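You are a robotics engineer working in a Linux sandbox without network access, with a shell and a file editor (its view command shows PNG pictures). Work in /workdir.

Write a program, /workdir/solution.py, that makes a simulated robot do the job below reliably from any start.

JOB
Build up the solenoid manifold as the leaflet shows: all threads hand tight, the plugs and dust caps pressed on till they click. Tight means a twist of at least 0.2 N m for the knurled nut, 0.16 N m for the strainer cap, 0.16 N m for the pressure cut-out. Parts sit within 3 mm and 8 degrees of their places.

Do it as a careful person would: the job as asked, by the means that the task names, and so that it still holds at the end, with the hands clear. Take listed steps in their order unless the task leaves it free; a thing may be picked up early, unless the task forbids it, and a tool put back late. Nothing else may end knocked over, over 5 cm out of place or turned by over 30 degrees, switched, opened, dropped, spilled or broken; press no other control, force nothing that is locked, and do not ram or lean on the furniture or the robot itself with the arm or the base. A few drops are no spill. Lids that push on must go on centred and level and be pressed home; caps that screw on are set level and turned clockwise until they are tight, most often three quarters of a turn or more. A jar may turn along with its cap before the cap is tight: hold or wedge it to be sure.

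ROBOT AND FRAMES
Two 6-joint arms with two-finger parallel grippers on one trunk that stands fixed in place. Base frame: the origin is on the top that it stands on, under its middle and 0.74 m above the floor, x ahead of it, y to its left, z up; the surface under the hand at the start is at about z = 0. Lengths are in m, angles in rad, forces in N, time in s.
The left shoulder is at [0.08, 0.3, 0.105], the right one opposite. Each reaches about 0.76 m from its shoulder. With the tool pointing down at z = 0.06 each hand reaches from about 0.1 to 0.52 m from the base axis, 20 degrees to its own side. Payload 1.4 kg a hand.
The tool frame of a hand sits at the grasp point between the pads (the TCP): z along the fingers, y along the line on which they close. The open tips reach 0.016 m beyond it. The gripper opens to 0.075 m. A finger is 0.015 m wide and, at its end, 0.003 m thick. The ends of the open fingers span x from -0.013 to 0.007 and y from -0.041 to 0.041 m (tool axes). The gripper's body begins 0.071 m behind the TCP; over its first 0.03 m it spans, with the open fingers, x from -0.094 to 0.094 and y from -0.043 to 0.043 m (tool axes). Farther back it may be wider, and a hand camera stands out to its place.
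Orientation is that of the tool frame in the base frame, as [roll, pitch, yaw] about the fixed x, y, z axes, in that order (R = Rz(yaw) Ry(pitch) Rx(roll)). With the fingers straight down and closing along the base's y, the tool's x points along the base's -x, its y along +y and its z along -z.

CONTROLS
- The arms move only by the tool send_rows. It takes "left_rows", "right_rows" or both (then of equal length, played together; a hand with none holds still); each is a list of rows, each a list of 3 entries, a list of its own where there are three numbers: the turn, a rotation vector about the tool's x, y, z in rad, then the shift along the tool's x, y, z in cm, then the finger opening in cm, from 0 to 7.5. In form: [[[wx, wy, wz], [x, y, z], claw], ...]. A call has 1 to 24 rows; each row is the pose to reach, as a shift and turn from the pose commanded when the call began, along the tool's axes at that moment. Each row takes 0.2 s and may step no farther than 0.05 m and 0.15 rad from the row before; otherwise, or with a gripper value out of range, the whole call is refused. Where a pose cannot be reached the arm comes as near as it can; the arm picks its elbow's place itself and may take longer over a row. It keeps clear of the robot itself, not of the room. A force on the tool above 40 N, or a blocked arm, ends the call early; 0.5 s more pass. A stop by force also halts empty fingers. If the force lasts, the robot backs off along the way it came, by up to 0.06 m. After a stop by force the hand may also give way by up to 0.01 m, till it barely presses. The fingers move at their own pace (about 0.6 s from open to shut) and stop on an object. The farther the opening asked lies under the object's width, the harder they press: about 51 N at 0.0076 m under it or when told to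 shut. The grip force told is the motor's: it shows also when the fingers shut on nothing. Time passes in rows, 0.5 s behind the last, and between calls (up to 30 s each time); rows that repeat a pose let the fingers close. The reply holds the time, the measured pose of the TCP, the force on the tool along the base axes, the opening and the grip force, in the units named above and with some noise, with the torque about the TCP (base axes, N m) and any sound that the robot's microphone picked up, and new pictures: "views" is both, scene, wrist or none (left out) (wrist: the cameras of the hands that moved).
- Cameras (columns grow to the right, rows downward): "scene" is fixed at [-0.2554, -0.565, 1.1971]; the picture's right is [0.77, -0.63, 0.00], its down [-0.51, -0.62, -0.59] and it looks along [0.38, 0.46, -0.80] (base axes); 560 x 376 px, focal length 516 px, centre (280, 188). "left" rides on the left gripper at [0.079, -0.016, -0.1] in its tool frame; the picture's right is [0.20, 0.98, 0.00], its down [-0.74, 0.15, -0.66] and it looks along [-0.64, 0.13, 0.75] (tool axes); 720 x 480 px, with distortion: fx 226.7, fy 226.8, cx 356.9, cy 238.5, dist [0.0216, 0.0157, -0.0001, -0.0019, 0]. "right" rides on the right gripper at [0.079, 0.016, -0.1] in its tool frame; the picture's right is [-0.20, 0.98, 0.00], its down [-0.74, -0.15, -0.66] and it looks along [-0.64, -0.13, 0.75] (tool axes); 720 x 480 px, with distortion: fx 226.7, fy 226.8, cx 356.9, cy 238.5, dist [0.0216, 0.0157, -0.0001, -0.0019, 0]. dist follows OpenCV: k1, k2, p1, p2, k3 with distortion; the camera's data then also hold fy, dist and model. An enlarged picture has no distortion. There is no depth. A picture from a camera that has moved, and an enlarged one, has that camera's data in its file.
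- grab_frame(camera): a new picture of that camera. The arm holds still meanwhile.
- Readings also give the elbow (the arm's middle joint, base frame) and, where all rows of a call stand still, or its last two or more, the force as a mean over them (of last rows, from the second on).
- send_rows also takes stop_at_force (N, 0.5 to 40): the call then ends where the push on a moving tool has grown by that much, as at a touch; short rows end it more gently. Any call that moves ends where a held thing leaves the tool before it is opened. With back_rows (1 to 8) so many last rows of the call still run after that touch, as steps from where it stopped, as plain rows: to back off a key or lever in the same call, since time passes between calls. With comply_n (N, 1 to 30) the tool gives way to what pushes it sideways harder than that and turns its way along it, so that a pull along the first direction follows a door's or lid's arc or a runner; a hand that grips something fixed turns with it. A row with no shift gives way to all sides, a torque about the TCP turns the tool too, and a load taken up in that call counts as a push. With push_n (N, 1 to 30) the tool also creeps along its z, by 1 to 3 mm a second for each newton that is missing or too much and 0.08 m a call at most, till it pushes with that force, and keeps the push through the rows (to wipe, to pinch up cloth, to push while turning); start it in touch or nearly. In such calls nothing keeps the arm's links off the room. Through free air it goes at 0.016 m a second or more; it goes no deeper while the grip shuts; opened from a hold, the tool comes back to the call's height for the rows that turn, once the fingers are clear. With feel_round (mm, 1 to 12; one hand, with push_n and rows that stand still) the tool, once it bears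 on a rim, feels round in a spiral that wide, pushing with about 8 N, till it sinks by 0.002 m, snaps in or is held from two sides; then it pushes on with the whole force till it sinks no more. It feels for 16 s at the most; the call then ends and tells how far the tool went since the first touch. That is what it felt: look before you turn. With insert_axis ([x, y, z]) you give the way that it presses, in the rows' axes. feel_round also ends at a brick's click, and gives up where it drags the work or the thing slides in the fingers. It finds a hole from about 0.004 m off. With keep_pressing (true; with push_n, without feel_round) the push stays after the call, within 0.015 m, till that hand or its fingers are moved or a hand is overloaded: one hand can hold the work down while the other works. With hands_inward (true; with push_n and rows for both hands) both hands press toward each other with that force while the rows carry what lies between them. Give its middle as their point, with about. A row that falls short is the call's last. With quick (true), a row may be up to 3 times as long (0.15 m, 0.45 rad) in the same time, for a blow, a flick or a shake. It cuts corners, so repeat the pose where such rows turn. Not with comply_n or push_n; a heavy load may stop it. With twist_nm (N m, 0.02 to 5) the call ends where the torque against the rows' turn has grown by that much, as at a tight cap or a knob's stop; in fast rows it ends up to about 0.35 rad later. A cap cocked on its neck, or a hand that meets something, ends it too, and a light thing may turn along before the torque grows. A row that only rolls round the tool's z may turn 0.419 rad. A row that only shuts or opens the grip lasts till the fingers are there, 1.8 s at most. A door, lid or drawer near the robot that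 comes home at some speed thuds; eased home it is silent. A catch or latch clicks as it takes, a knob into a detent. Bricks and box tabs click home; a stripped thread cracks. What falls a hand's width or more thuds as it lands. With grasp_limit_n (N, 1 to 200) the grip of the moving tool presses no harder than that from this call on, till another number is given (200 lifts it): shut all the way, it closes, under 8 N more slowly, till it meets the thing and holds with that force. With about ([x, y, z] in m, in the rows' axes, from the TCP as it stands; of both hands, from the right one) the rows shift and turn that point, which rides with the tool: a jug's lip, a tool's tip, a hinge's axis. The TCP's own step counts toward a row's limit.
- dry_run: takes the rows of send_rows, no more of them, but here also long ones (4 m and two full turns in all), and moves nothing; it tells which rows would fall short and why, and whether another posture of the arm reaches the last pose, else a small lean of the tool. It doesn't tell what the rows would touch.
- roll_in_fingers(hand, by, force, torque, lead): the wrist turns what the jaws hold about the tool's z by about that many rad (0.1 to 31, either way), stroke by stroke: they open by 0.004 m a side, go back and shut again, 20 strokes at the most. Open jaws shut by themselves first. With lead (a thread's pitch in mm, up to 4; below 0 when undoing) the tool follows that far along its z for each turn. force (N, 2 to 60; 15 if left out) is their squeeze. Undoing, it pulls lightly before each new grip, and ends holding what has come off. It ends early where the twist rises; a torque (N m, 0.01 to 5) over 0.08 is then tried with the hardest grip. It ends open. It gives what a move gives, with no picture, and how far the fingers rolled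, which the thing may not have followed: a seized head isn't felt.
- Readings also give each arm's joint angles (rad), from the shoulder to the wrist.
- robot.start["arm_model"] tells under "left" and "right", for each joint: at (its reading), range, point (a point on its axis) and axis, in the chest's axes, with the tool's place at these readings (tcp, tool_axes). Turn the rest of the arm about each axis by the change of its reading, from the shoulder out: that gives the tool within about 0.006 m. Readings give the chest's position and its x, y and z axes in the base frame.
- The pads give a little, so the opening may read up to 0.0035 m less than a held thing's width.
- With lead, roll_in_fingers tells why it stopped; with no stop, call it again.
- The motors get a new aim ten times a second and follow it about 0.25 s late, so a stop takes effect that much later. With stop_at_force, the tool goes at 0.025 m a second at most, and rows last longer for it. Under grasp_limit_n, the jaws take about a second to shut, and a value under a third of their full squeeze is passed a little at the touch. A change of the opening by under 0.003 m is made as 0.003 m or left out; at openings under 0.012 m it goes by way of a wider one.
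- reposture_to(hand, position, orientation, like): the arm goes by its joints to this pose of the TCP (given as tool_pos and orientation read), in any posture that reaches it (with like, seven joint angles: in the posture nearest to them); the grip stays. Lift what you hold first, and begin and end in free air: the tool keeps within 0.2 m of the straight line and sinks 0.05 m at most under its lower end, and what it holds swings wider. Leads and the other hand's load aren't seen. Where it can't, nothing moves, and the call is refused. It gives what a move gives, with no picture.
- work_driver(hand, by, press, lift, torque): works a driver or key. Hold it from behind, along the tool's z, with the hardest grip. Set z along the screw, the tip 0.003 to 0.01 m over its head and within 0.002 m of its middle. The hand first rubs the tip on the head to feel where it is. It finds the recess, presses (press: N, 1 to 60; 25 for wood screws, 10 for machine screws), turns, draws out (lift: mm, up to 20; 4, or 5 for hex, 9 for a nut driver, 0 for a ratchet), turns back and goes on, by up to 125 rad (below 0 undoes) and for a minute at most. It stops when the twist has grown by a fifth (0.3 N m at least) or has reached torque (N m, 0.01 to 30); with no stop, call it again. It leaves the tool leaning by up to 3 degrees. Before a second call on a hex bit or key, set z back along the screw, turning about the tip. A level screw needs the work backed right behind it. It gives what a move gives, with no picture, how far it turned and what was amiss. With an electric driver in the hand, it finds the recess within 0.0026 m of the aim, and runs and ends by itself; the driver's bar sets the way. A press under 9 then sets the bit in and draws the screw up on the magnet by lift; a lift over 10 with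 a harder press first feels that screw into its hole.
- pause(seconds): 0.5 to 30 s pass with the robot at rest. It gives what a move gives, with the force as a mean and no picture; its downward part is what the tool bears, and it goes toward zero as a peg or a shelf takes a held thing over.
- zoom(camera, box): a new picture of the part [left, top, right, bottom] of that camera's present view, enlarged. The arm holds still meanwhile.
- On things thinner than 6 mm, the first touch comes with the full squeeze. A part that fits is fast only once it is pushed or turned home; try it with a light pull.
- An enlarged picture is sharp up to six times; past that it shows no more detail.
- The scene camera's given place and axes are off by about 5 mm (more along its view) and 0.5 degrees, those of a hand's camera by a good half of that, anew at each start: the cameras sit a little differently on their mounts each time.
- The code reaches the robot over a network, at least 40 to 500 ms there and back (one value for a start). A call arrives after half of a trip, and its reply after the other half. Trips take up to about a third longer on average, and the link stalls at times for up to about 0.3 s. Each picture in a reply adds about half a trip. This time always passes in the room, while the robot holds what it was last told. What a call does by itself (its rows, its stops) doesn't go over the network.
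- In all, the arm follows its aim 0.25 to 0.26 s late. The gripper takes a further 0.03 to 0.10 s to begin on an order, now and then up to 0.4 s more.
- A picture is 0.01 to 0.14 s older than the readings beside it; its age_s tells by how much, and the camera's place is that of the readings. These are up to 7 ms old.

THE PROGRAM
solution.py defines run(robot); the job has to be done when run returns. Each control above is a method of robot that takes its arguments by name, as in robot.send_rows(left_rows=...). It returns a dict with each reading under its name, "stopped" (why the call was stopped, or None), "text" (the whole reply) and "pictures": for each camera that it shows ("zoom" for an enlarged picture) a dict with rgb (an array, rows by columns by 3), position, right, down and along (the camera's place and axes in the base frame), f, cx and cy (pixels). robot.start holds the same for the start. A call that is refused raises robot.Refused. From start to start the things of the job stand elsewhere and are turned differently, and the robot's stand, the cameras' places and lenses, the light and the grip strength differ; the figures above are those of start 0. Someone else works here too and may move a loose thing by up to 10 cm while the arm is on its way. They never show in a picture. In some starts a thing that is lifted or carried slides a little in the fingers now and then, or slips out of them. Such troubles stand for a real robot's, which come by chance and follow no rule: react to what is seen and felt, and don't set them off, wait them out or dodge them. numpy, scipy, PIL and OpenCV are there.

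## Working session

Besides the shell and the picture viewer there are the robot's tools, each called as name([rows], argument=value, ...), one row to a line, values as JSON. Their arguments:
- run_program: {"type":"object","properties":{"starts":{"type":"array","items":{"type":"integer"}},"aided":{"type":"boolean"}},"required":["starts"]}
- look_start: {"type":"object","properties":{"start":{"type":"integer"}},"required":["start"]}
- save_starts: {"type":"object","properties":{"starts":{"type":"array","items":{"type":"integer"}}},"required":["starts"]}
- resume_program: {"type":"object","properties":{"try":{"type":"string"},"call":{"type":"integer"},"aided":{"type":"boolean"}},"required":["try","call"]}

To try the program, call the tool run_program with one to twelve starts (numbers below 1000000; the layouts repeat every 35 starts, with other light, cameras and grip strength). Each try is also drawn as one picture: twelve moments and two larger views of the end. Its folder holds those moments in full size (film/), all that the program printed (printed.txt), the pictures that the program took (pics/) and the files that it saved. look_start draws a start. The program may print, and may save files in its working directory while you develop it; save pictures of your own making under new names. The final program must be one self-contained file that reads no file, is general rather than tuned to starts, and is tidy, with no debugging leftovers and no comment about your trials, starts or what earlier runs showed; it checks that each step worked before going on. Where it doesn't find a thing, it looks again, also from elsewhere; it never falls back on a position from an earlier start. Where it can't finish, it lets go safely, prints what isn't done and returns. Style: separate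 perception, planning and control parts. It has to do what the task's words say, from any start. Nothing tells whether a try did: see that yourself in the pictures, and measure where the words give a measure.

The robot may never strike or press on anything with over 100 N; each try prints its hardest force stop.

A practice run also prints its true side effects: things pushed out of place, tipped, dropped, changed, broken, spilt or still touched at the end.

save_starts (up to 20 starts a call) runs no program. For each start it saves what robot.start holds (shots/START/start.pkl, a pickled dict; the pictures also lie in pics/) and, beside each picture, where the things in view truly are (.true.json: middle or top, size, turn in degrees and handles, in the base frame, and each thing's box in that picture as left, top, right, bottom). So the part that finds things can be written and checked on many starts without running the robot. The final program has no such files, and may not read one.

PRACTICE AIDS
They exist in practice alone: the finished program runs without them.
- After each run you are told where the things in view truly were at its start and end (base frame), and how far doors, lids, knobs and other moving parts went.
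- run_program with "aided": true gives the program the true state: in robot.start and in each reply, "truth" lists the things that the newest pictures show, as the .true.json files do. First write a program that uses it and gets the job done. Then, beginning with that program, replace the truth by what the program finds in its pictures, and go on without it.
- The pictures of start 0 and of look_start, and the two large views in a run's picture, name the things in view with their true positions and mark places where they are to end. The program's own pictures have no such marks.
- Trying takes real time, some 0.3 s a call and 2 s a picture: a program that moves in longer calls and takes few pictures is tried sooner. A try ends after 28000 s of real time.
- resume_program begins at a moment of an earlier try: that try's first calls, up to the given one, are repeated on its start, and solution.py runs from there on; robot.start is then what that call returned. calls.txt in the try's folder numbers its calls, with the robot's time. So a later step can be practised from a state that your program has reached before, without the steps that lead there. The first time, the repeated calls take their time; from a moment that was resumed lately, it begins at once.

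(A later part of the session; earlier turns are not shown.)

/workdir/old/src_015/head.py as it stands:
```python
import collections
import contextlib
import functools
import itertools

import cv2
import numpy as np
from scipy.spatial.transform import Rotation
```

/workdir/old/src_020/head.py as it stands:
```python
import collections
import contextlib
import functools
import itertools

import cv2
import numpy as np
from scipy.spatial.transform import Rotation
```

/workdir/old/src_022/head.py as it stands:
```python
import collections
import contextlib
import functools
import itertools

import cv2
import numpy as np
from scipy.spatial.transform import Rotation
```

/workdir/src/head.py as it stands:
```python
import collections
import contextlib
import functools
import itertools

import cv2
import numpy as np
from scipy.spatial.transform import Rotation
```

```bash
cd /workdir && ls && wc -l src/*.py && cat build.sh && ls dev | head -100
```

```text
__pycache__
build.sh
dev
old
pics
runs
shots
solution.py
src
start0
tools
   222 src/a_geometry.py
   250 src/b_models.py
    79 src/c_kinematics.py
   264 src/d_vision.py
   136 src/e_belief.py
   300 src/f_world.py
   221 src/g_finder.py
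   383 src/h_planning.py
     9 src/head.py
   291 src/i_control.py
   442 src/j_job.py
  2597 total
#!/bin/bash
# usage: build.sh [dev files...]  -> solution.py
cd /workdir
python3 - "$@" <<'P'
import sys,glob
parts=[open(f).read().strip('\n') for f in ['src/head.py']+sorted(glob.glob('src/[a-z]_*.py'))+sys.argv[1:]]
open('solution.py','w').write('\n\n\n'.join(parts).replace('Rotation\n\n\n# ===','Rotation\n\n# ===')+'\n')
P
python3 -m py_compile solution.py && wc -l solution.py
MP.pkl
PP.pkl
ba.py
ba006.pkl
ba1.py
batch.py
cm_test.py
cmdfit.py
col0.py
collect_survey.py
colours.py
common0.py
common1.py
digest.py
drop_sim.py
drops.py
end_eval.py
end_rep.py
end_rep2.py
err.pkl
err0.py
exp1.py
exp2.py
fing.pkl
fit_stats.py
flip.py
flip_eval.py
held_z.py
ident_eval.py
ident_pics.py
ident_show.py
kin0.py
leaf_test.py
lib0.py
lib1.py
lib2.py
logging_layer.py
man0.py
man1.py
manifolds.pkl
mk.py
nut_look.py
ov.py
parts0.py
parts1.py
plan_sim.py
refit.py
rests.py
ring_ov.py
ring_slip.py
ring_sq.py
ring_sq2.py
ring_xy.py
ring_z.py
ring_z2.py
rl.py
seg.sh
selfcol.py
selfcol2.py
show.py
sight_ov.py
subset.py
surv_eval.py
survey.py
sysid.py
vis0.py
```

```bash
cd /workdir && cat src/j_job.py
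```

```text
# =====================================================================================================================
# The job: looking round, handling the parts, and the order of work
# =====================================================================================================================


class Scout:
    """Takes the cameras to where they see what is needed."""

    NEAR, FAR = (0.06, 0.09, 0.12), (0.14, 0.18, 0.22)

    def __init__(self, robot, world):
        self.robot, self.world, self.eyes = robot, world, Eyes(robot, world)
        self.finder = Finder(self.eyes)
        self.arms = {side: Arm(robot, world, side) for side in SIDES}

    def park(self, *sides):
        for side in sides:
            if np.abs(self.arms[side].joints - PARKED).max() > 0.1:
                self.arms[side].travel(PARKED)

    def arm(self, side):
        """An arm to work with, once the other is out of its way."""
        self.park(other_side(side))
        return self.arms[side]

    def look_with(self, side, point, distances, near, without=None):
        """Brings an empty hand's camera to where it sees a point; tells whether there is such a place."""
        for joints in itertools.islice(viewpoints(self.world, side, point, distances, near, without), 4):
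            with contextlib.suppress(Trouble):
                self.arm(side).travel(joints, WIDEST)
                return True
        return False

    def look_at(self, point, distances, without=None, span=None, roll=0.0):
        """A picture of a point, or None, from the nearer hand that can get there; roll asks for another side."""
        for side in sorted(SIDES, key=lambda side: np.linalg.norm(point[:2] - self.world.models[side].chain.base)):
            near = self.arms[side].joints.copy()
            near[5] -= np.copysign(roll, near[5])
            if self.look_with(side, point, distances, near, without):
                return self.eyes.take(side, point if span else None, span)
        return None

    def prepare(self):
        """Finds the manifold and the leaflet, learns the arms' errors from them, and looks for the parts."""
        world, eyes = self.world, self.eyes
        for view in self.overviews():
            if eyes.find_manifold(view):
                eyes.find_leaflet(view, 0.85)
                break
        else:
            raise Trouble("the manifold is not to be found")
        self.park(*SIDES)
        for least in (0.75, 0.5):
            eyes.find_leaflet(eyes.take("scene"), least)
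        eyes.measure_thing(eyes.take("scene", world.frame(world.manifold)[:3, 3], 0.5), world.manifold)
        for side in SIDES:
            self.calibrate(side)
        self.search(lambda: not world.missing())

    def overviews(self):
        yield self.eyes.adopt("scene", self.robot.start["pictures"]["scene"])
        self.park(*SIDES)
        yield self.eyes.take("scene")
        for side in SIDES:
            self.arm(side).travel(FOLDED - [0, 0.1, 0.3, 0, 0, 0])
            yield self.eyes.take(side)

    def calibrate(self, side):
        world, eyes = self.world, self.eyes
        for x, distances, roll in ((0, (0.2, 0.25, 0.3), 0), (-0.06, (0.1, 0.15, 0.2, 0.3), 1.2),
                                   (0.06, (0.1, 0.15, 0.2, 0.3), -1.2)):
            point = apply(world.frame(world.manifold), (x, 0, 0.04))
            if self.look_with(side, point, distances, np.r_[self.arms[side].joints[0], FOLDED[1:5], roll], world.manifold):
                view = eyes.take(side)
                eyes.measure_fingers(view)
                eyes.measure_thing(view, world.manifold, retries=10)

    def search(self, content, thorough=False):
        """Looks for the missing parts from one place after another, until content() says that it may stop."""
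        for views, perched in self.sweeps(thorough):
            self.finder.detect(list(filter(None, views)), perched)
            if content():
                break

    def sweeps(self, thorough):
        """Views of where parts were last, of the whole bench, of what that left hidden, and of all from close by."""
        world, finder = self.world, self.finder
        places = [part.last_place for part in world.missing() if part.last_place is not None]
        centre = places[-1] if places else world.frame(world.manifold)[:3, 3]
        finder.restart()
        for place in places:
            yield [self.look_at(place, self.FAR)], False
        self.park(*SIDES)
        yield self.eyes.tiles("scene", 3), False
        for spot in itertools.islice(finder.spots(centre), 16):
            yield [self.look_at(spot, self.FAR)], False
        if thorough:
            for part in world.loose(centre):
                world.lose(part)
            finder.restart()
            for spot in itertools.islice(finder.spots(centre), 60):
                yield [self.look_at(spot, self.NEAR)], True

    def inspect(self, part, hold=None):
        """Measures a loose part and its neighbours from close by, if it can with the hand that is to take it."""
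        world, middle = self.world, self.world.middle(part)
        if hold and self.look_with(hold.side, middle, self.NEAR, self.arms[hold.side].joints_for(hold.tool)[0], part):
            view = self.eyes.take(hold.side, middle, 0.2)
        else:
            view = self.look_at(middle, self.NEAR + self.FAR, part, 0.2)
        if view and not self.finder.confirm(view, part):
            raise Trouble(f"the {part.kind.name} is not where it was")
        for other in world.loose(middle, 0.08) if view else ():
            if other is not part:
                self.finder.check(view, other)
        if view and world.missing():
            self.finder.detect([view])

    def sight_held(self, side, part, step):
        """Measures how a part sits in the hand, and how it lies to a step's seat; tells whether it was seen."""
        world, eyes = self.world, self.eyes
        view = eyes.take(side, world.middle(part), 0.18)
        if step:
            eyes.measure_thing(view, world.manifold)
            for coil in COIL_STEPS:
                if world.mounted(coil) and (coil is step.base or coil.place == step.place):
                    eyes.measure_thing(view, world.mounted(coil))
        return self.finder.confirm_held(view, part)

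    def seat_views(self, part, side=None):
        """Pictures of a part on its seat: from where a hand is, if one is named, and then from other sides."""
        middle = self.world.middle(part)
        if side:
            yield self.eyes.take(side, middle, 0.2)
        for rise in (10 * MM, 30 * MM):
            if view := self.look_at(middle + rise * Z, self.NEAR, part, 0.2, roll=1.5):
                yield view

    def looks_seated(self, side, part):
        """Whether a part that was just put on is as low as it should be; one that is not there is trouble."""
        world, absent = self.world, False
        for view in self.seat_views(part, side):
            if self.finder.confirm_mounted(view, part):
                doubt = np.sqrt(world.belief.spread(world.belief.pose(part))[2, 2])
                return world.belief.values[part][2, 3] < (part.step.seat + 2.5) * MM + 2 * doubt
            absent |= self.finder.absent(view, part)
        if absent:
            world.lose(part)
            raise Trouble(f"the {part.kind.name} did not stay on its seat")
        return True

    def search_seat(self, part, step):
        """Looks whether a missing part has stayed behind on a step's seat."""
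        self.world.mount(part, step, 4 * MM)
        if not any(self.finder.confirm_mounted(view, part) and self.finder.presence(view, part) > 0.2
                   for view in self.seat_views(part)):
            part.parent = part.step = None

    def review(self):
        """Looks over the finished manifold; an outer part that is plainly gone counts as missing."""
        world = self.world
        for x in (HOUSING, 0, NIPPLE):
            view = self.look_at(apply(world.frame(world.manifold), np.array([x, 0, 120]) * MM), self.NEAR, span=0.3)
            if view and self.eyes.measure_thing(view, world.manifold):
                for part in world.parts:
                    if part.step and part.step.method != "slide":
                        self.finder.check(view, part)


class Handler:
    """Moves parts about, one grasp, carry or set-down at a time, and plans anew after each."""

    def __init__(self, scout):
        self.scout, self.world, self.eyes, self.arms = scout, scout.world, scout.eyes, scout.arms
        self.failed_holds = []

    @contextlib.contextmanager
    def trying(self, hold):
        """The arm for a hold, which is noted if it leads to trouble."""
        try:
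            yield self.scout.arm(hold.side)
        except Trouble:
            self.failed_holds.append(hold)
            raise

    def next_hold(self, part, step):
        holds = Router(self.world, part, self.failed_holds).plan(step)
        if not holds and self.failed_holds:
            holds = Router(self.world, part).plan(step)
        if not holds:
            if step:
                self.make_room(part, step)
            raise Trouble(f"no hand can get at the {part.kind.name} and bring it to its place")
        return holds[0]

    def bring(self, part, step):
        """Makes one move toward a step's seat or, with no step, a free place; gives the hold once the part is there."""
        hold = self.next_hold(part, step)
        if part.parent == "bench":
            self.scout.inspect(part, hold)
            hold = self.next_hold(part, step)
        if part.parent not in SIDES:
            stays = part.step and part.step.method != "slide"
            self.grasp(part, hold)
            if not stays:
                self.arms[hold.side].rise(HOVER)
                return None
        elif not self.carry(part, hold):
            return None
        elif not hold.station.step:
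            self.set_down(part, hold)
        return hold if hold.station.step is step else None

    def grasp(self, part, hold):
        """Comes down on a part, with a last look from just over it, and grips it."""
        world = self.world
        lift = max(hold.station.frame[2, 3] + hold.station.lift - world.frame(part)[2, 3], 15 * MM)

        def aim(height):
            return shifted(world.frame(part) @ hold.spin @ hold.grasp.frame, height * Z)

        with self.trying(hold) as arm:
            top = apply(world.frame(part), part.kind.hull.corners)[:, 2].max()
            clear = np.clip(top + 7 * MM - apply(aim(0), TIP * Z)[2], 15 * MM, lift)
            arm.travel(arm.joints_for(aim(lift))[0], hold.opening)
            for height in (lift, clear):
                planned = world.middle(part)
                self.scout.finder.check(self.eyes.take(arm.side, planned, 0.17), part)
                if part.parent is None or np.linalg.norm(world.middle(part) - planned) > 6 * MM:
                    raise Trouble(f"the {part.kind.name} has moved")
                arm.settle(aim(clear), 1.5 * MM, tries=2)
            try:
                arm.settle(aim(3 * MM), 1.5 * MM, 0.008, 1)
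                if arm.tool[2, 3] > aim(7 * MM)[2, 3]:
                    raise Trouble(f"the fingers do not get down beside the {part.kind.name}")
                arm.settle(aim(0), 0.7 * MM, 0.004, 2)
                arm.grip(part.kind.squeeze)
                if not arm.holds(hold.grasp.width):
                    raise Trouble(f"the {part.kind.name} was not gripped well")
            except Trouble:
                arm.release(hold.opening)
                arm.rise(lift)
                raise
            world.attach(part, hold)

    def carry(self, part, hold):
        """Takes a held part to over a station; tells whether it still sits in the hand as planned."""
        world, step = self.world, hold.station.step
        with self.trying(hold) as arm:
            arm.travel(arm.joints_for(shifted(hold.tool, hold.station.lift * Z))[0])
            if step:
                self.eyes.measure_thing(self.eyes.take(arm.side), world.manifold, retries=4)
                if step.base and world.mounted(step.base):
                    world.mount(world.mounted(step.base), step.base, 1 * MM)
            if not self.scout.sight_held(arm.side, part, step) and step and len(self.failed_holds) < 2:
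                raise Trouble(f"the {part.kind.name} is not to be seen in the hand")
        return world.sits_as(part, hold.grasp)

    def set_down(self, part, hold):
        frame = hold.station.frame
        tool = frame @ hold.spin @ inv(self.world.belief.values[part])
        with self.trying(hold) as arm:
            arm.settle(shifted(tool, 6 * MM * Z), 1.2 * MM, 0.008, 2)
            if arm.tool[2, 3] > tool[2, 3] + 11 * MM:
                arm.rise(HOVER)
                raise Trouble(f"something lies where the {part.kind.name} was to go")
            arm.glide(shifted(tool, -2 * MM * Z), 0.003)
            arm.release(hold.opening)
            frame = shifted(frame, -self.scout.finder.hovering(part.kind, frame) * Z)
            self.world.put(part, "bench", frame, resting_spread(frame, part.kind, 3 * MM, 5 * DEG))
            arm.rise(HOVER)

    def fit_on(self, part, hold):
        """Puts a held part on its seat, fastens it and lets go; tells whether it felt or sounded home."""
        step = hold.station.step
        with self.trying(hold) as arm:
            seating = Seating(arm, part, hold)
            fresh = seating.height > step.mouth + 3
            try:
                if fresh:
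                    seating.hover(6, 1 * MM)
                    self.scout.sight_held(arm.side, part, step)
                    seating.hover(3, 0.5 * MM)
                    seating.lower(max(step.mouth - 4, step.rest))
                    self.scout.sight_held(arm.side, part, step)
                    if not seating.entered():
                        raise Trouble(f"the {part.kind.name} has shifted between the fingers")
                    if part.kind is RING:
                        seating.hover(-6, 0.5 * MM)
                with contextlib.suppress(Stopped if step.method == "slide" else ()):
                    seating.lower(step.rest)
            except Trouble:
                arm.rise(max(step.mouth + 10 - seating.height, 5) * MM)
                raise
            try:
                home = step.method != "slide" and (seating.screw(fresh) if step.method == "screw" else seating.press())
            finally:
                seating.leave()
            return home or (step.method == "press" and seating.poke())

    def take_stock(self):
        """Notices a part that has left a hand, and looks for what has newly gone missing."""
        world = self.world
        for side, arm in self.arms.items():
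            if part := world.held(side):
                arm.grip(part.kind.squeeze)
                if arm.holds(part.grasp.width):
                    return
                world.lose(part)
        long_gone = sum(part.last_place is None for part in world.missing())
        if len(world.missing()) > long_gone:
            self.scout.search(lambda: len(world.missing()) <= long_gone)
            for part in world.missing():
                part.last_place = None

    def clear(self, part):
        """Takes a part to a free place on the bench."""
        for _ in range(6):
            with contextlib.suppress(Trouble):
                self.take_stock()
                if part.parent is None or self.bring(part, None):
                    return

    def empty_hands(self):
        for part in filter(None, map(self.world.held, SIDES)):
            self.clear(part)

    def make_room(self, part, step):
        """For a part that cannot be brought to its seat: looks closer, then moves away what lies next to either."""
        world = self.world
        self.empty_hands()
        if part.parent == "bench":
            self.scout.inspect(part)
        if part.parent and not Router(world, part).plan(step):
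            for other in world.loose(world.middle(part), 0.1) + world.loose(world.seat(step, 0)[:3, 3], 0.1):
                if other is not part and Router(world, other).best_hold(0):
                    self.clear(other)
                    break

    def clear_ahead(self, step):
        """Moves away loose parts near a step's seat that the parts which go on before them would wall in."""
        world = self.world
        for part in world.loose(world.seat(step, 0)[:3, 3], 0.11):
            last = max(number for number, other in enumerate(STEPS) if other.kind is part.kind)
            coming = [Body(other.kind.hull, world.seat(other, other.seat))
                      for other in STEPS[:last] if not world.mounted(other)]
            if part.parent == "bench" and coming:
                now, later = Router(world, part).pick_up(), Router(world, part, extra=coming).best_hold(0)
                if now and (not later or later.cost > now.cost + 1):
                    self.clear(part)


class Job:
    """Takes the steps in their order, makes sure of each, and makes good what goes wrong."""

    MOVES, FITTINGS = 24, 4  # The most moves, good and bad, that one part gets, and the most tries at fastening it.

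    def __init__(self, robot):
        self.world = World(robot.start)
        self.scout = Scout(robot, self.world)
        self.handler, self.unconfirmed = Handler(self.scout), []

    def build(self):
        self.scout.prepare()
        for _ in range(2):
            for step in STEPS:
                if not self.world.mounted(step) and not self.do(step):
                    self.unconfirmed.append(step)
            self.scout.review()
            if all(map(self.world.mounted, STEPS)):
                break

    def do(self, step):
        """Puts one part on; tells whether it is known to be home."""
        handler, part, felt, troubles = self.handler, None, [], []
        handler.failed_holds = []
        handler.clear_ahead(step)
        for _ in range(self.MOVES):
            part = self.choose(step, part)
            try:
                if step.method == "slide" and part.step is step and self.scout.looks_seated(None, part):
                    return True
                if hold := handler.bring(part, step):
                    felt.append(handler.fit_on(part, hold))
                    seated = self.scout.looks_seated(hold.side, part)
                    if seated + sum(felt) >= (1 if step.method == "slide" else 2):
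                        return True
                    if len(felt) >= self.FITTINGS:
                        break
            except Trouble as trouble:
                troubles.append(trouble)
                felt = felt if self.world.mounted(step) else []
                if len(troubles) % 2 == 0:
                    handler.empty_hands()
        if not self.world.mounted(step):
            raise troubles[-1] if troubles else Trouble(f"the {step.kind.name} did not reach its seat")
        return False

    def choose(self, step, last):
        """The part to go on with: one that is in a hand, on the seat or was last handled, else the nearest of its kind."""
        world = self.world

        def stock():
            parts = [*map(world.held, SIDES), world.mounted(step), last, *world.loose(world.seat(step, 0)[:3, 3])]
            return [part for part in parts if part and part.parent and part.kind is step.kind]

        with contextlib.suppress(Trouble):
            self.handler.take_stock()
        if any(part and part.kind is not step.kind for part in map(world.held, SIDES)):
            raise Trouble("a part cannot be put down")
        if last and not last.parent:
            self.scout.search_seat(last, step)
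        if not stock():
            self.scout.search(stock, thorough=True)
        if not stock():
            raise Trouble(f"no {step.kind.name} is to be found")
        return stock()[0]

    def finish(self):
        """Puts down what is still held, takes the hands away and tells what is not done."""
        self.handler.empty_hands()
        for side, arm in self.scout.arms.items():
            with contextlib.suppress(Trouble):
                if part := self.world.held(side):
                    arm.release(WIDEST)
                    self.world.lose(part)
                self.scout.park(side)
        for number, step in enumerate(STEPS, 1):
            if not self.world.mounted(step):
                print(f"Not done: part {number}, the {step.kind.name}.")
            elif step in self.unconfirmed:
                print(f"Not known to be home: part {number}, the {step.kind.name}.")


def run(robot):
    job = Job(robot)
    try:
        job.build()
    except Trouble as trouble:
        print(f"Gave up: {trouble}.")
    finally:
        job.finish()
```

```bash
cd /workdir && cat src/i_control.py
```

```text
# =====================================================================================================================
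# Control: moving one arm, and the moves that put a part on its seat
# =====================================================================================================================


class Trouble(Exception):
    """Something went otherwise than planned."""


class Stopped(Trouble):
    """The robot ended a move early."""


class Arm:
    """Moves an arm in true poses. Its commands lead the readings by what friction and weight hold the joints back."""

    MOST_LEAD = 0.025
    STIFFNESS = np.array([80, 90, 90, 10, 10, 10])  # N m per radian that a joint lags behind its command.
    FULL_GRIP = 50

    def __init__(self, robot, world, side):
        self.robot, self.world, self.side, self.model = robot, world, side, world.models[side]
        self.command, self.lead, self.opening = self.joints, np.zeros(6), WIDEST
        self.doubt, self.clicked, self.reply = 0.0, False, robot.start

    @property
    def joints(self):
        return self.world.joints[self.side]

    @property
    def tool(self):
        return self.model.tool(self.joints).frame

    @property
    def gap(self):
        return self.world.gaps[self.side]

    def reading(self, name):
        return self.reply[f"{self.side}_{name}"]

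    def joints_for(self, tools):
        joints, room = self.model.inverse(np.reshape(tools, (-1, 4, 4)))
        if room.min() < 0.003:
            raise Trouble("a pose is out of reach")
        return joints

    def send(self, commands, **options):
        """Plays rows of joint commands."""
        chain = self.model.chain
        commands = np.clip(commands, chain.limits[:, 0] + 0.004, chain.limits[:, 1] - 0.004)
        for rows in np.array_split(commands, 1 + (len(commands) - 1) // 24):
            steps = inv(chain.forward(self.command)) @ chain.forward(rows)
            entries = [[rotvec(step).tolist(), (100 * step[:3, 3]).tolist(), 100 * float(self.opening)] for step in steps]
            try:
                self.reply = reply = self.robot.send_rows(**{self.side + "_rows": entries}, **options)
            except self.robot.Refused as refusal:
                raise Trouble(f"a move was refused: {refusal}") from refusal
            self.world.read(reply)
            self.command = rows[-1]
            self.clicked |= any(sound in str(reply.get("heard")) for sound in ("snap", "click"))
            if reply["stopped"] or "out of reach" in reply["text"]:
                self.command, self.lead, self.doubt = self.joints, np.zeros(6), 1.0
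                raise Stopped(reply["stopped"] or "the arm fell short")

    def reckon(self):
        """After a stop the command is not known; in free air it lies close to the reading."""
        self.command = self.command + self.doubt * (self.joints - self.command)
        self.doubt /= 1 + self.doubt

    def rows_along(self, postures, paces):
        """Picks rows from close postures so that each step is allowed and moves the hand by about its pace (m)."""
        tools = self.model.chain.forward(postures)
        shifts = np.linalg.norm(np.diff(tools[:, :3, 3], axis=0), axis=1)
        turns = Rotation.from_matrix(tools[1:, :3, :3] @ tools[:-1, :3, :3].transpose(0, 2, 1)).magnitude()
        swings = np.abs(np.diff(postures, axis=0)).max(1)
        efforts = np.max([shifts / 0.042, turns / 0.13, (shifts + 0.06 * swings) / paces], axis=0)
        efforts = np.r_[0, np.cumsum(efforts + 1e-9)]
        marks = np.linspace(0, efforts[-1], 2 + int(efforts[-1]))[1:]
        return np.array([np.interp(marks, efforts, column) for column in postures.T]).T

    def travel(self, goal, opening=None):
        """Goes to a posture along a free path, the slower the nearer it comes to anything or to its end."""
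        space = Space(self.world, self.side, self.gap if opening is None else max(self.gap, opening))
        path = space.route(self.joints, goal)
        if path is None:
            raise Trouble("there is no free way")
        postures, marks = space.along(path, 0.004)
        room = np.minimum(np.interp(marks, marks[::4], space.clearance(postures[::4])), 0.6 * (marks[-1] - marks))
        postures += np.linspace(self.command - self.joints, np.zeros(6), len(postures))
        self.opening, self.lead = self.opening if opening is None else opening, np.zeros(6)
        self.send(np.r_[self.rows_along(postures, np.clip(1.5 * room[1:], 0.012, 0.07)), [goal]],
                  **({} if opening is None else {"grasp_limit_n": self.FULL_GRIP}))
        self.reckon()

    def follow(self, tools, pace=0.012, rests=2, **options):
        """Moves the command through true poses that lie close together."""
        rows = self.rows_along(np.r_[[self.command], self.joints_for(tools) + self.lead], pace)
        self.send(np.r_[rows, rows[[-1] * rests]], **options)

    def glide(self, tool, pace=0.012, rests=2):
        """Moves the command along a straight line to a true pose."""
        start = self.model.tool(self.command - self.lead).frame
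        way = difference(tool, start)
        self.follow([nudged(start, share * way) for share in np.linspace(0, 1, 12)[1:]], pace, rests)

    def correct(self, tool, within, tries):
        """In free air, makes up for the joints' lag until the tool is at a true pose to within a distance (m)."""
        for left in range(tries, -1, -1):
            self.lead = np.clip(self.command - self.joints, -self.MOST_LEAD, self.MOST_LEAD)
            if not left or np.linalg.norm(difference(tool, self.tool) * [1, 1, 0.4, 0.02, 0.02, 0.01]) < within:
                break
            self.glide(tool, 0.004)

    def settle(self, tool, within, pace=0.012, tries=4):
        self.glide(tool, pace)
        self.correct(tool, within, tries)

    def rise(self, height):
        """Goes straight up by a height, or by as much of it as is in reach."""
        tools = np.array([shifted(self.tool, share * height * Z) for share in np.linspace(0, 1, 9)])
        reached = np.cumprod(self.model.inverse(tools)[1] > 0.005).sum()
        if reached > 1:
            self.glide(tools[reached - 1], rests=1)

    def work_fingers(self, opening, done, **options):
        self.opening = opening
        for _ in range(4):
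            with contextlib.suppress(Stopped):
                self.send(self.command[None], **options)
            if done():
                break

    def grip(self, force):
        def done():
            return self.gap < 2 * MM or self.reading("finger_force") > 0.75 * min(force, 35) - 0.5

        self.work_fingers(0, done, grasp_limit_n=force)

    def release(self, opening):
        self.work_fingers(opening, lambda: self.gap > opening - 1.5 * MM)
        self.reckon()

    def holds(self, width):
        return -6.5 * MM < self.gap - width < 3 * MM

    def push(self, point, force, rocking=0.0):
        """Leans down on a point ever harder, and then rocks to and fro (m), until something clicks; eases off again."""
        jacobian = self.model.chain.jacobian(self.joints + self.model.error(self.joints[None])[0])
        give = jacobian.T @ np.r_[-Z, np.cross(point - self.tool[:3, 3], -Z)] / self.STIFFNESS
        eased, floor = self.command, self.tool[2, 3] - 11 * MM

        def lean(*commands, pace=0.008):
            rows = self.rows_along(Space.along([self.command, *commands], 1 * MM)[0], pace)
            self.send(np.r_[rows, rows[[-1, -1]]])

        with contextlib.suppress(Stopped):
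            for _ in range(7):
                missing = force - self.reading("contact_force")[2]
                if not self.clicked and missing > 2 and self.tool[2, 3] > floor:
                    lean(self.command + min(missing, 10) * give)
            for way in (X, Y) if rocking else ():
                swing = np.linalg.solve(jacobian, np.r_[rocking * way, 0, 0, 0])
                if not self.clicked:
                    lean(self.command + swing, self.command - swing, self.command, pace=0.002)
            lean(eased, pace=0.02)


class Seating:
    """Puts a held part onto its seat. Heights are those of the part's foot over the bench, in millimetres."""

    OVERSHOOT = 3.5  # How far below a height the command goes, so that the lagging arm gets there.
    PUSH = 34  # N with which a part is pressed on at the most.
    TWIST = 0.26  # N m from which on a thread counts as tight.
    RUNNING_GRIP, WRINGING_GRIP = 30, 40  # N; the fingers slip round a part at about 0.01 N m for each.

    def __init__(self, arm, part, hold):
        self.arm, self.world, self.part, self.hold, self.step = arm, arm.world, part, hold, hold.station.step
        arm.clicked = False

    @property
    def in_hand(self):
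        return self.world.belief.values[self.part]

    @property
    def height(self):
        return (self.arm.tool @ self.in_hand)[2, 3] / MM

    @property
    def turn(self):
        """How far clockwise the hand has turned from its hold."""
        return (0.6 - heading((self.arm.tool @ inv(self.tool(0)))[:, 0])) % (2 * np.pi) - 0.6

    def tool(self, height, turn=0.0):
        return self.world.seat(self.step, height) @ self.hold.spin @ pose(turn=-turn * Z) @ inv(self.in_hand)

    def entered(self):
        """Whether the part has gone over the mouth of its seat, rather than been pushed up or aside in the fingers."""
        frame, step = inv(self.world.seat(self.step, 0)) @ self.arm.tool @ self.in_hand, self.step
        return (np.linalg.norm(frame[:2, 3]) < 4.5 * MM and frame[2, 2] > np.cos(15 * DEG)
                and (step.method != "slide" or self.height < step.mouth - 2))

    def hover(self, over, within):
        self.arm.settle(self.tool(self.step.mouth + over), within, 0.004)

    def lower(self, height):
        """Lets the part down to a height, and stirs it in growing circles where it catches."""
        start = max(self.height, height)
        for stage in np.linspace(start, height, 2 + int((start - height) / 14))[1:]:
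            for radius in (0, 1.5 * MM, 3 * MM, 4.5 * MM):
                if radius:
                    self.stir(radius)
                self.arm.glide(self.tool(stage - self.OVERSHOOT), 0.003)
                if self.height < stage + 1.8:
                    break
            else:
                raise Trouble(f"the {self.part.kind.name} catches on its seat")

    def stir(self, radius):
        height, twist = self.height - self.OVERSHOOT, 0 if self.part.kind.turned else 4 * DEG
        self.arm.follow([shifted(self.tool(height, twist * np.sin(k * np.pi / 4.75)),
                                 radius * min(1, (1 + k) / 3, (19 - k) / 3) * np.array([np.cos(k), np.sin(k), 0]))
                         for k in range(20)], 0.005)

    def press(self):
        """Presses the part on as hard as the grip bears; tells whether it clicked."""
        if not self.arm.clicked:
            thin = self.part.kind is not PLUG
            self.arm.grip(self.part.kind.squeeze if thin else 2 * self.arm.FULL_GRIP)
            self.arm.push(self.world.seat(self.step, self.height)[:3, 3], 20 if thin else self.PUSH)
        return self.arm.clicked

    def poke(self):
        """Presses the part, once it is let go, home with the shut finger tips; tells whether it clicked."""
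        arm, turn = self.arm, self.arm.tool[:3, :3]
        top = self.world.seat(self.step, self.step.rest)[:3, 3] + self.part.kind.height * Z
        lowest = np.interp(turn[2, 0], [-0.05, 0.05], [FINGER_FRONT, FINGER[0][1]])
        tool = pose(top - turn @ np.array([lowest * MM, 0, TIP]), turn)
        arm.settle(shifted(tool, 7 * MM * Z), 1.5 * MM, tries=2)
        arm.grip(30)
        arm.settle(shifted(tool, 3 * MM * Z), 0.7 * MM, 0.004)
        arm.glide(shifted(tool, -self.OVERSHOOT * MM * Z), 0.003)
        arm.push(top, self.PUSH, 6 * MM)
        arm.rise(15 * MM)
        arm.release(self.hold.opening)
        return arm.clicked

    def screw(self, fresh):
        """Turns the part stroke by stroke until it resists, and wrings it with a harder grip; tells whether it is tight.

        A fresh part that sits badly in the hand is only started on its thread, so that it can be gripped anew."""
        step, first, turned, wrung = self.step, min(self.height, self.step.rest), 0.0, False
        badly_held = fresh and not self.world.sits_as(self.part, self.part.grasp, 0.6)
        self.arm.grip(self.RUNNING_GRIP)
        while turned < (3 if badly_held else step.turn + 25):
            height = np.interp(turned + self.hold.stroke / 2, [0, step.turn], [first, step.seat])
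            if turned:
                self.regrip(height, self.RUNNING_GRIP)
            resisted = self.stroke(height, self.hold.stroke, 0.01, twist_nm=self.TWIST)
            stuck, wrung = wrung and self.turn < 0.3, resisted
            turned += max(self.turn, 0.3) + 2 * resisted
            if resisted:
                # This stroke runs out without a stop, since a stop lets the hand twist back.
                self.regrip(height, self.WRINGING_GRIP)
                if self.stroke(height, min(self.hold.stroke, 0.55), 0.003) or stuck:
                    return True
        return False

    def stroke(self, height, angle, pace, **options):
        """Turns the part clockwise with a light push; tells whether it resisted with the twist."""
        try:
            self.arm.follow([self.tool(height - 1.5, turn) for turn in np.linspace(0, angle, 24)], pace, **options)
        except Stopped as stop:
            if "torque" not in str(stop):
                raise
            return True
        return self.arm.reading("torque")[2] > self.TWIST

    def regrip(self, height, force):
        self.arm.release(self.hold.opening)
        self.arm.follow([self.tool(height, turn) for turn in np.linspace(max(self.turn, 0), 0, 24)], 0.02)
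        self.arm.correct(self.tool(height), 1.2 * MM, 2)
        self.arm.grip(force)
        if not self.arm.holds(self.hold.grasp.width):
            raise Trouble(f"the {self.part.kind.name} is no longer between the fingers")

    def leave(self):
        """Lets go of the part on its seat and draws the hand out."""
        sunk = max(self.step.rest - self.height, 0) * MM
        self.arm.release(self.hold.opening)
        self.world.mount(self.part, self.step, 4 * MM)
        self.arm.rise(self.hold.station.lift + sunk)
```

```bash
cd /workdir && cat src/g_finder.py
```

```text
# =====================================================================================================================
# Perception: finding the parts
# =====================================================================================================================

CELL = 3 * MM
GRID = np.stack(np.meshgrid(np.arange(-0.15, 0.8, CELL), np.arange(-0.9, 0.9, CELL), indexing="ij"), -1)
GRID = np.dstack([GRID, np.full(GRID.shape[:2], 12 * MM)])

# The merit is the area (square mm) whose colour a part explains, and the quality that of its fit, less some doubts.
Sighting = collections.namedtuple("Sighting", "view kind frame flat merit quality fit", defaults=[0, None])


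class Finder:
    """Tells which part lies where, and keeps track of how much of the bench has been looked at."""

    def __init__(self, eyes):
        self.eyes, self.world = eyes, eyes.world
        self.unseen, self.disproved = np.ones(GRID.shape[:2], bool), []

    def restart(self):
        self.unseen[:] = True

    def spots(self, centre):
        """The middles of the stretches of bench that no picture has shown, large ones near a centre first."""
        world, points = self.world, GRID.reshape(-1, 3) + 8 * MM * Z
        local = apply(inv(world.frame(world.manifold)), points)
        free = clearances([*world.hulls(), *world.fixtures(), *world.standing()], points, np.zeros(len(points)), 0.01)
        likely = (free > 4 * MM) & (np.abs(local[:, :2] - (0, -0.03)) < (0.65, 0.35)).all(1)
        likely = np.float32(likely * np.exp(-np.linalg.norm(points - centre, axis=1) / 0.2)).reshape(GRID.shape[:2])
        while (wide := cv2.erode(likely * self.unseen, np.ones((5, 5)))).any():
            spot = GRID.reshape(-1, 3)[(cv2.GaussianBlur(wide, (0, 0), 0.04 / CELL) * (wide > 0)).argmax()]
            yield spot
            self.unseen &= np.linalg.norm(GRID - spot, axis=-1) > 0.04

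    def floors(self, points):
        """The height of what lies under each point: the bench, the manifold's plate or the holder."""
        local = apply(inv(self.world.frame(self.world.manifold)), points)
        return np.max([(solid.middle[2] + solid.half[2]) * (np.abs(local - solid.middle) < solid.half)[:, :2].all(1)
                       for solid in (MANIFOLD.solids[0], HOLDER.solids[0])], axis=0)

    def hovering(self, kind, frame):
        """How far a part in a pose would be over what lies under it."""
        corners = apply(frame, kind.hull.corners)
        return (corners[:, 2] - self.floors(0.85 * corners + 0.15 * corners.mean(0))).min()

    def crowded(self, points, without, within):
        """Whether any of the points is that near to something which a part could lean or lie on."""
        bodies = [*self.world.hulls(without=without), *self.world.fixtures()]
        return clearances(bodies, points, np.zeros(len(points)), within).min() < within

    def blots(self, view):
        """Places in a view whose colour nothing known explains, each with the colours that are found there."""
        pixels = view.project(GRID)
        distance = np.linalg.norm(GRID - view.eye, axis=-1)
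        inside = view.inside(pixels) & ((GRID - view.eye) @ view.camera[:3, 2] > 0.03)
        behind, depth = np.full(inside.shape, ANY), np.zeros(inside.shape)
        depth[inside], behind[inside], _ = cast([*self.world.bodies(), *view.robot], view.eye, view.rays(pixels[inside]))
        suits = np.zeros((ANY + 1, *inside.shape), np.float32)
        suits[:, inside] = view.suits(slice(None), pixels[inside])
        known = np.max([suits[c] * cv2.dilate(np.uint8(behind == c), np.ones((3, 3))) for c in np.unique(behind)], axis=0)
        clear = inside & (depth > distance - 0.01) & (view.f / distance > 450)
        self.unseen &= ~cv2.erode(np.uint8(clear), np.ones((5, 5))).astype(bool)
        colours = sorted({kind.colour for kind in KINDS})
        maps = np.array([cv2.GaussianBlur(suits[c] * (1 - known), (0, 0), 6 * MM / CELL) for c in colours])
        strength = maps.max(0)
        peaks = (strength == cv2.dilate(strength, np.ones((9, 9)))) & (strength > 0.15) & (depth > distance - 0.06)
        peaks = sorted(map(tuple, np.argwhere(peaks)), key=lambda peak: -strength[peak])[:20]
        return [(GRID[peak], [c for c, level in zip(colours, maps) if level[peak] > 0.4 * strength[peak]])
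                for peak in peaks]

    def guesses(self, view, place, kind, rests, levels, others, reach):
        """Sightings by colour alone, for ways of resting on levels near a place; the best first."""
        sightings = []
        for rest, level in itertools.product(rests, levels):
            centre = view.on_plane(view.project(place), level + apply(rest, kind.hull.middle)[2])[0]
            found = match(view, kind.shape, resting_frames(kind, (*centre[:2], level), [rest]), others, reach)[0]
            merit = found.gain * found.quality * (found.quality > 0.5 and found.shown > 0.45)
            sightings.append(Sighting(view, kind, found.frame, rests is kind.rests, merit))
        return sorted(sightings, key=lambda found: -found.merit)

    def judged(self, guess, without, perched):
        """A guess fitted to the edges, with less credit for a pose that is unusual or that the part could not keep."""
        view, kind, frame = guess[:3]
        spread = (resting_spread(frame, kind, 4 * MM, flat=guess.flat) + model_error(view, frame, kind.shape)
                  + spread_of(1.5 * MM, 0.5 * DEG))
        centre = pose(apply(frame, kind.hull.middle))
        starts = [centre @ pose(turn=swing * DEG * Z) @ inv(centre) @ frame for swing in (0, -5, 5)]
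        found = best_fit(view, Body(kind.shape, frame), self.world.bodies(without), spread, 12, 0.65, starts, 2)
        if guess.flat:
            swing = rotvec(found.frame @ inv(frame))[2]
            frame = pose(found.frame[:3, 3] * (1, 1, 0) + frame[2, 3] * Z, rot(swing * Z) @ frame[:3, :3])
        else:
            sight = unit(apply(found.frame, kind.hull.middle) - view.eye)
            frame = shifted(found.frame, -sight / sight[2] * (not perched) * self.hovering(kind, found.frame))
        usual = guess.flat and abs(frame[2, 2] - kind.rests[0][2, 2]) < 0.1 and abs(frame[2, 1]) < 0.1
        borne = perched or abs(self.hovering(kind, frame)) < 2 * MM
        core = apply(frame, 0.6 * kind.hull.corners + 0.4 * kind.hull.middle)
        doubts = (0.06 + 40 / guess.merit) * (not usual) + 0.15 * (not borne) + 0.3 * self.crowded(core, without, 0.1 * MM)
        return guess._replace(frame=frame, quality=(found.quality - doubts) * (found.count > 30), fit=found)

    def identify(self, view, place, kinds, reach, without=None, perched=False):
        """The part that best explains the picture near a place; a perched one may lie on top of something."""
        others, levels = self.world.bodies(without), set(self.floors(place + 0.02 * np.array([X, Y, -X, -Y, 0 * Z])))
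        levels |= {0.025, 0.04, 0.055} if perched and self.crowded(place[None], without, 0.03) else set()

        def best_of(guesses):
            return max((self.judged(guess, without, perched) for guess in guesses[:8] if guess.merit > 0.5 * guesses[0].merit),
                       key=lambda found: found.quality)

        guesses = max((self.guesses(view, place, kind, kind.rests, levels, others, max(reach, 0.8 * kind.shape.radius))
                       for kind in kinds), key=lambda guesses: guesses[0].merit)
        if guesses[0].merit < 60:
            return guesses[0]
        best = best_of(guesses)
        if best.quality < 0.55:
            corners = apply(best.frame, best.kind.hull.corners)
            guesses = self.guesses(view, corners.mean(0), best.kind, best.kind.leanings, [corners[:, 2].min()], others, reach)
            if guesses[0].merit > best.merit * 0.8:
                best = max(best, best_of(guesses), key=lambda found: found.quality)
        if best.quality > 0.2 and -best.frame[2, 2] > best.kind.lowest_up - 0.5:
            return self.right_way_round(best, without, perched)
        return best

    def right_way_round(self, found, part, perched):
        """A sighting, or the same with the part's ends swapped if that explains more; a tie goes to how it last lay."""
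        middle, axis = pose(found.kind.hull.middle), self.world.frame(part)[:3, 2] if part else Z
        swapped = self.judged(found._replace(frame=found.frame @ middle @ pose(turn=np.pi * Y) @ inv(middle)), part, perched)
        lead = evidence(found.fit, swapped.fit) - evidence(swapped.fit, found.fit) + 0.015 * found.frame[:3, 2] @ axis
        return (found if lead > 0 else swapped)._replace(quality=max(found.quality, swapped.quality))

    def register(self, part, sighting):
        """Takes a sighting as a part's pose."""
        self.world.put(part, "bench", sighting.frame, resting_spread(sighting.frame, part.kind, flat=sighting.flat))
        if not self.eyes.measure_thing(sighting.view, part, 0.35, starts=[sighting.fit.frame]):
            part.parent = None
        return part.parent is not None

    def taken(self, place):
        return clearances(self.world.hulls(), place[None], np.zeros(1), 0.01)[0] < 5 * MM

    def detect(self, views, perched=False):
        """Looks for the missing parts in views that their cameras still have; the best explanations go first."""
        wanted, places, sightings = {part.kind.colour for part in self.world.missing()}, [], []
        for view in views:
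            for place, colours in self.blots(view):
                passed = places + (self.disproved if view.name == "scene" else [])
                if (wanted.intersection(colours) and not self.taken(place)
                        and all(np.linalg.norm((place - other)[:2]) > 0.015 for other in passed)):
                    places.append(place)
                    near = view if view.scale(place) > 1500 else self.eyes.take(view.name, place, 0.2)
                    kinds = [kind for kind in KINDS if kind.colour in colours]
                    sightings.append(self.identify(near, place, kinds, 0.018, perched=perched))
        for found in sorted(sightings, key=lambda found: -found.merit * found.quality):
            part = next((part for part in self.world.missing() if part.kind is found.kind), None)
            middle = apply(found.frame, found.kind.hull.middle)
            if found.merit > 70 and not self.taken(middle):
                lenient = perched or (found.merit > 1200 and found.view.name in SIDES)
                if not (part and found.quality > (0.45 if lenient else 0.55) and self.register(part, found)):
                    self.unseen |= np.linalg.norm((GRID - middle)[..., :2], axis=-1) < 0.03

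    def confirm(self, view, part):
        """Finds a loose part afresh near where it is thought to be; one that is not there counts as missing."""
        middle, reach = self.world.middle(part), np.clip(self.eyes.doubt(view, part), 0.012, 0.03)
        perched = self.hovering(part.kind, self.world.frame(part)) > 0.01
        found = self.identify(view, middle, [part.kind], reach, part, perched)
        self.world.lose(part)
        if found.quality > 0.33 and self.register(part, found):
            return True
        self.disproved.append(middle)
        return False

    def presence(self, view, part):
        self.eyes.refresh(view)
        return presence(view, Body(part.shape, self.world.frame(part)), self.world.bodies(part))

    def absent(self, view, part):
        """Whether a view plainly shows that a part is not where it is thought to be."""
        return self.presence(view, part) < -0.2

    def check(self, view, part, **options):
        """Measures a part where it is thought to be and tells whether that worked; an absent one counts as missing."""
        if self.eyes.measure_thing(view, part, 0.45, **options):
            return True
        if self.absent(view, part):
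            self.world.lose(part)
        return False

    def confirm_mounted(self, view, part):
        """Measures a part on its seat, or higher up where it may have stuck."""
        world, step = self.world, part.step
        self.eyes.measure_thing(view, world.manifold)
        if self.eyes.measure_thing(view, part, 0.45, retries=6):
            return True
        world.mount(part, step, 30 * MM, 9)
        starts = [world.seat(step, height) for height in np.arange(step.seat, step.mouth + 5, 4)]
        if self.eyes.measure_thing(view, part, 0.5, starts=starts) or (part.kind is RING and self.hooked(view, part)):
            return True
        world.mount(part, step, 4 * MM)
        return False

    def hooked(self, view, ring):
        """Measures a ring that hangs askew on the end of its post."""
        world, step = self.world, ring.step
        frames = resting_frames(RING, world.seat(step, step.mouth - 13)[:3, 3], [RING.resting(X + Z)], 30)
        found = match(view, RING.shape, frames, world.bodies(ring), 0.012)
        world.put(ring, "manifold", world.seat_on_manifold(step, step.mouth - 6),
                  spread_of(np.array([4, 4, 2]) * MM, np.array([30, 30, 0.3]) * DEG, about=RING.hull.middle), step)
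        starts = [pose(each.frame[:3, 3], turn_between(Z, each.frame[:3, 2])) @ pose(turn=world.frame(ring)[:3, :3])
                  for each in found]
        return found[0].gain > 60 and self.eyes.measure_thing(view, ring, 0.45, starts=starts)

    def confirm_held(self, view, part):
        """Measures how a part sits in the hand, also if it has slid there."""
        world = self.world
        shape = squeezed_ring(round(world.gaps[part.parent] / MM, 1)) if part.kind is RING else part.shape
        measure = functools.partial(self.eyes.measure, view, shape, lambda: world.pose(part), world.bodies(part))
        if measure(0.55):
            return True
        frame = world.belief.values[part]
        world.put(part, part.parent, frame, grip_spread(frame, 4 * MM, 8 * DEG))
        return measure(0.3, retries=8)
```

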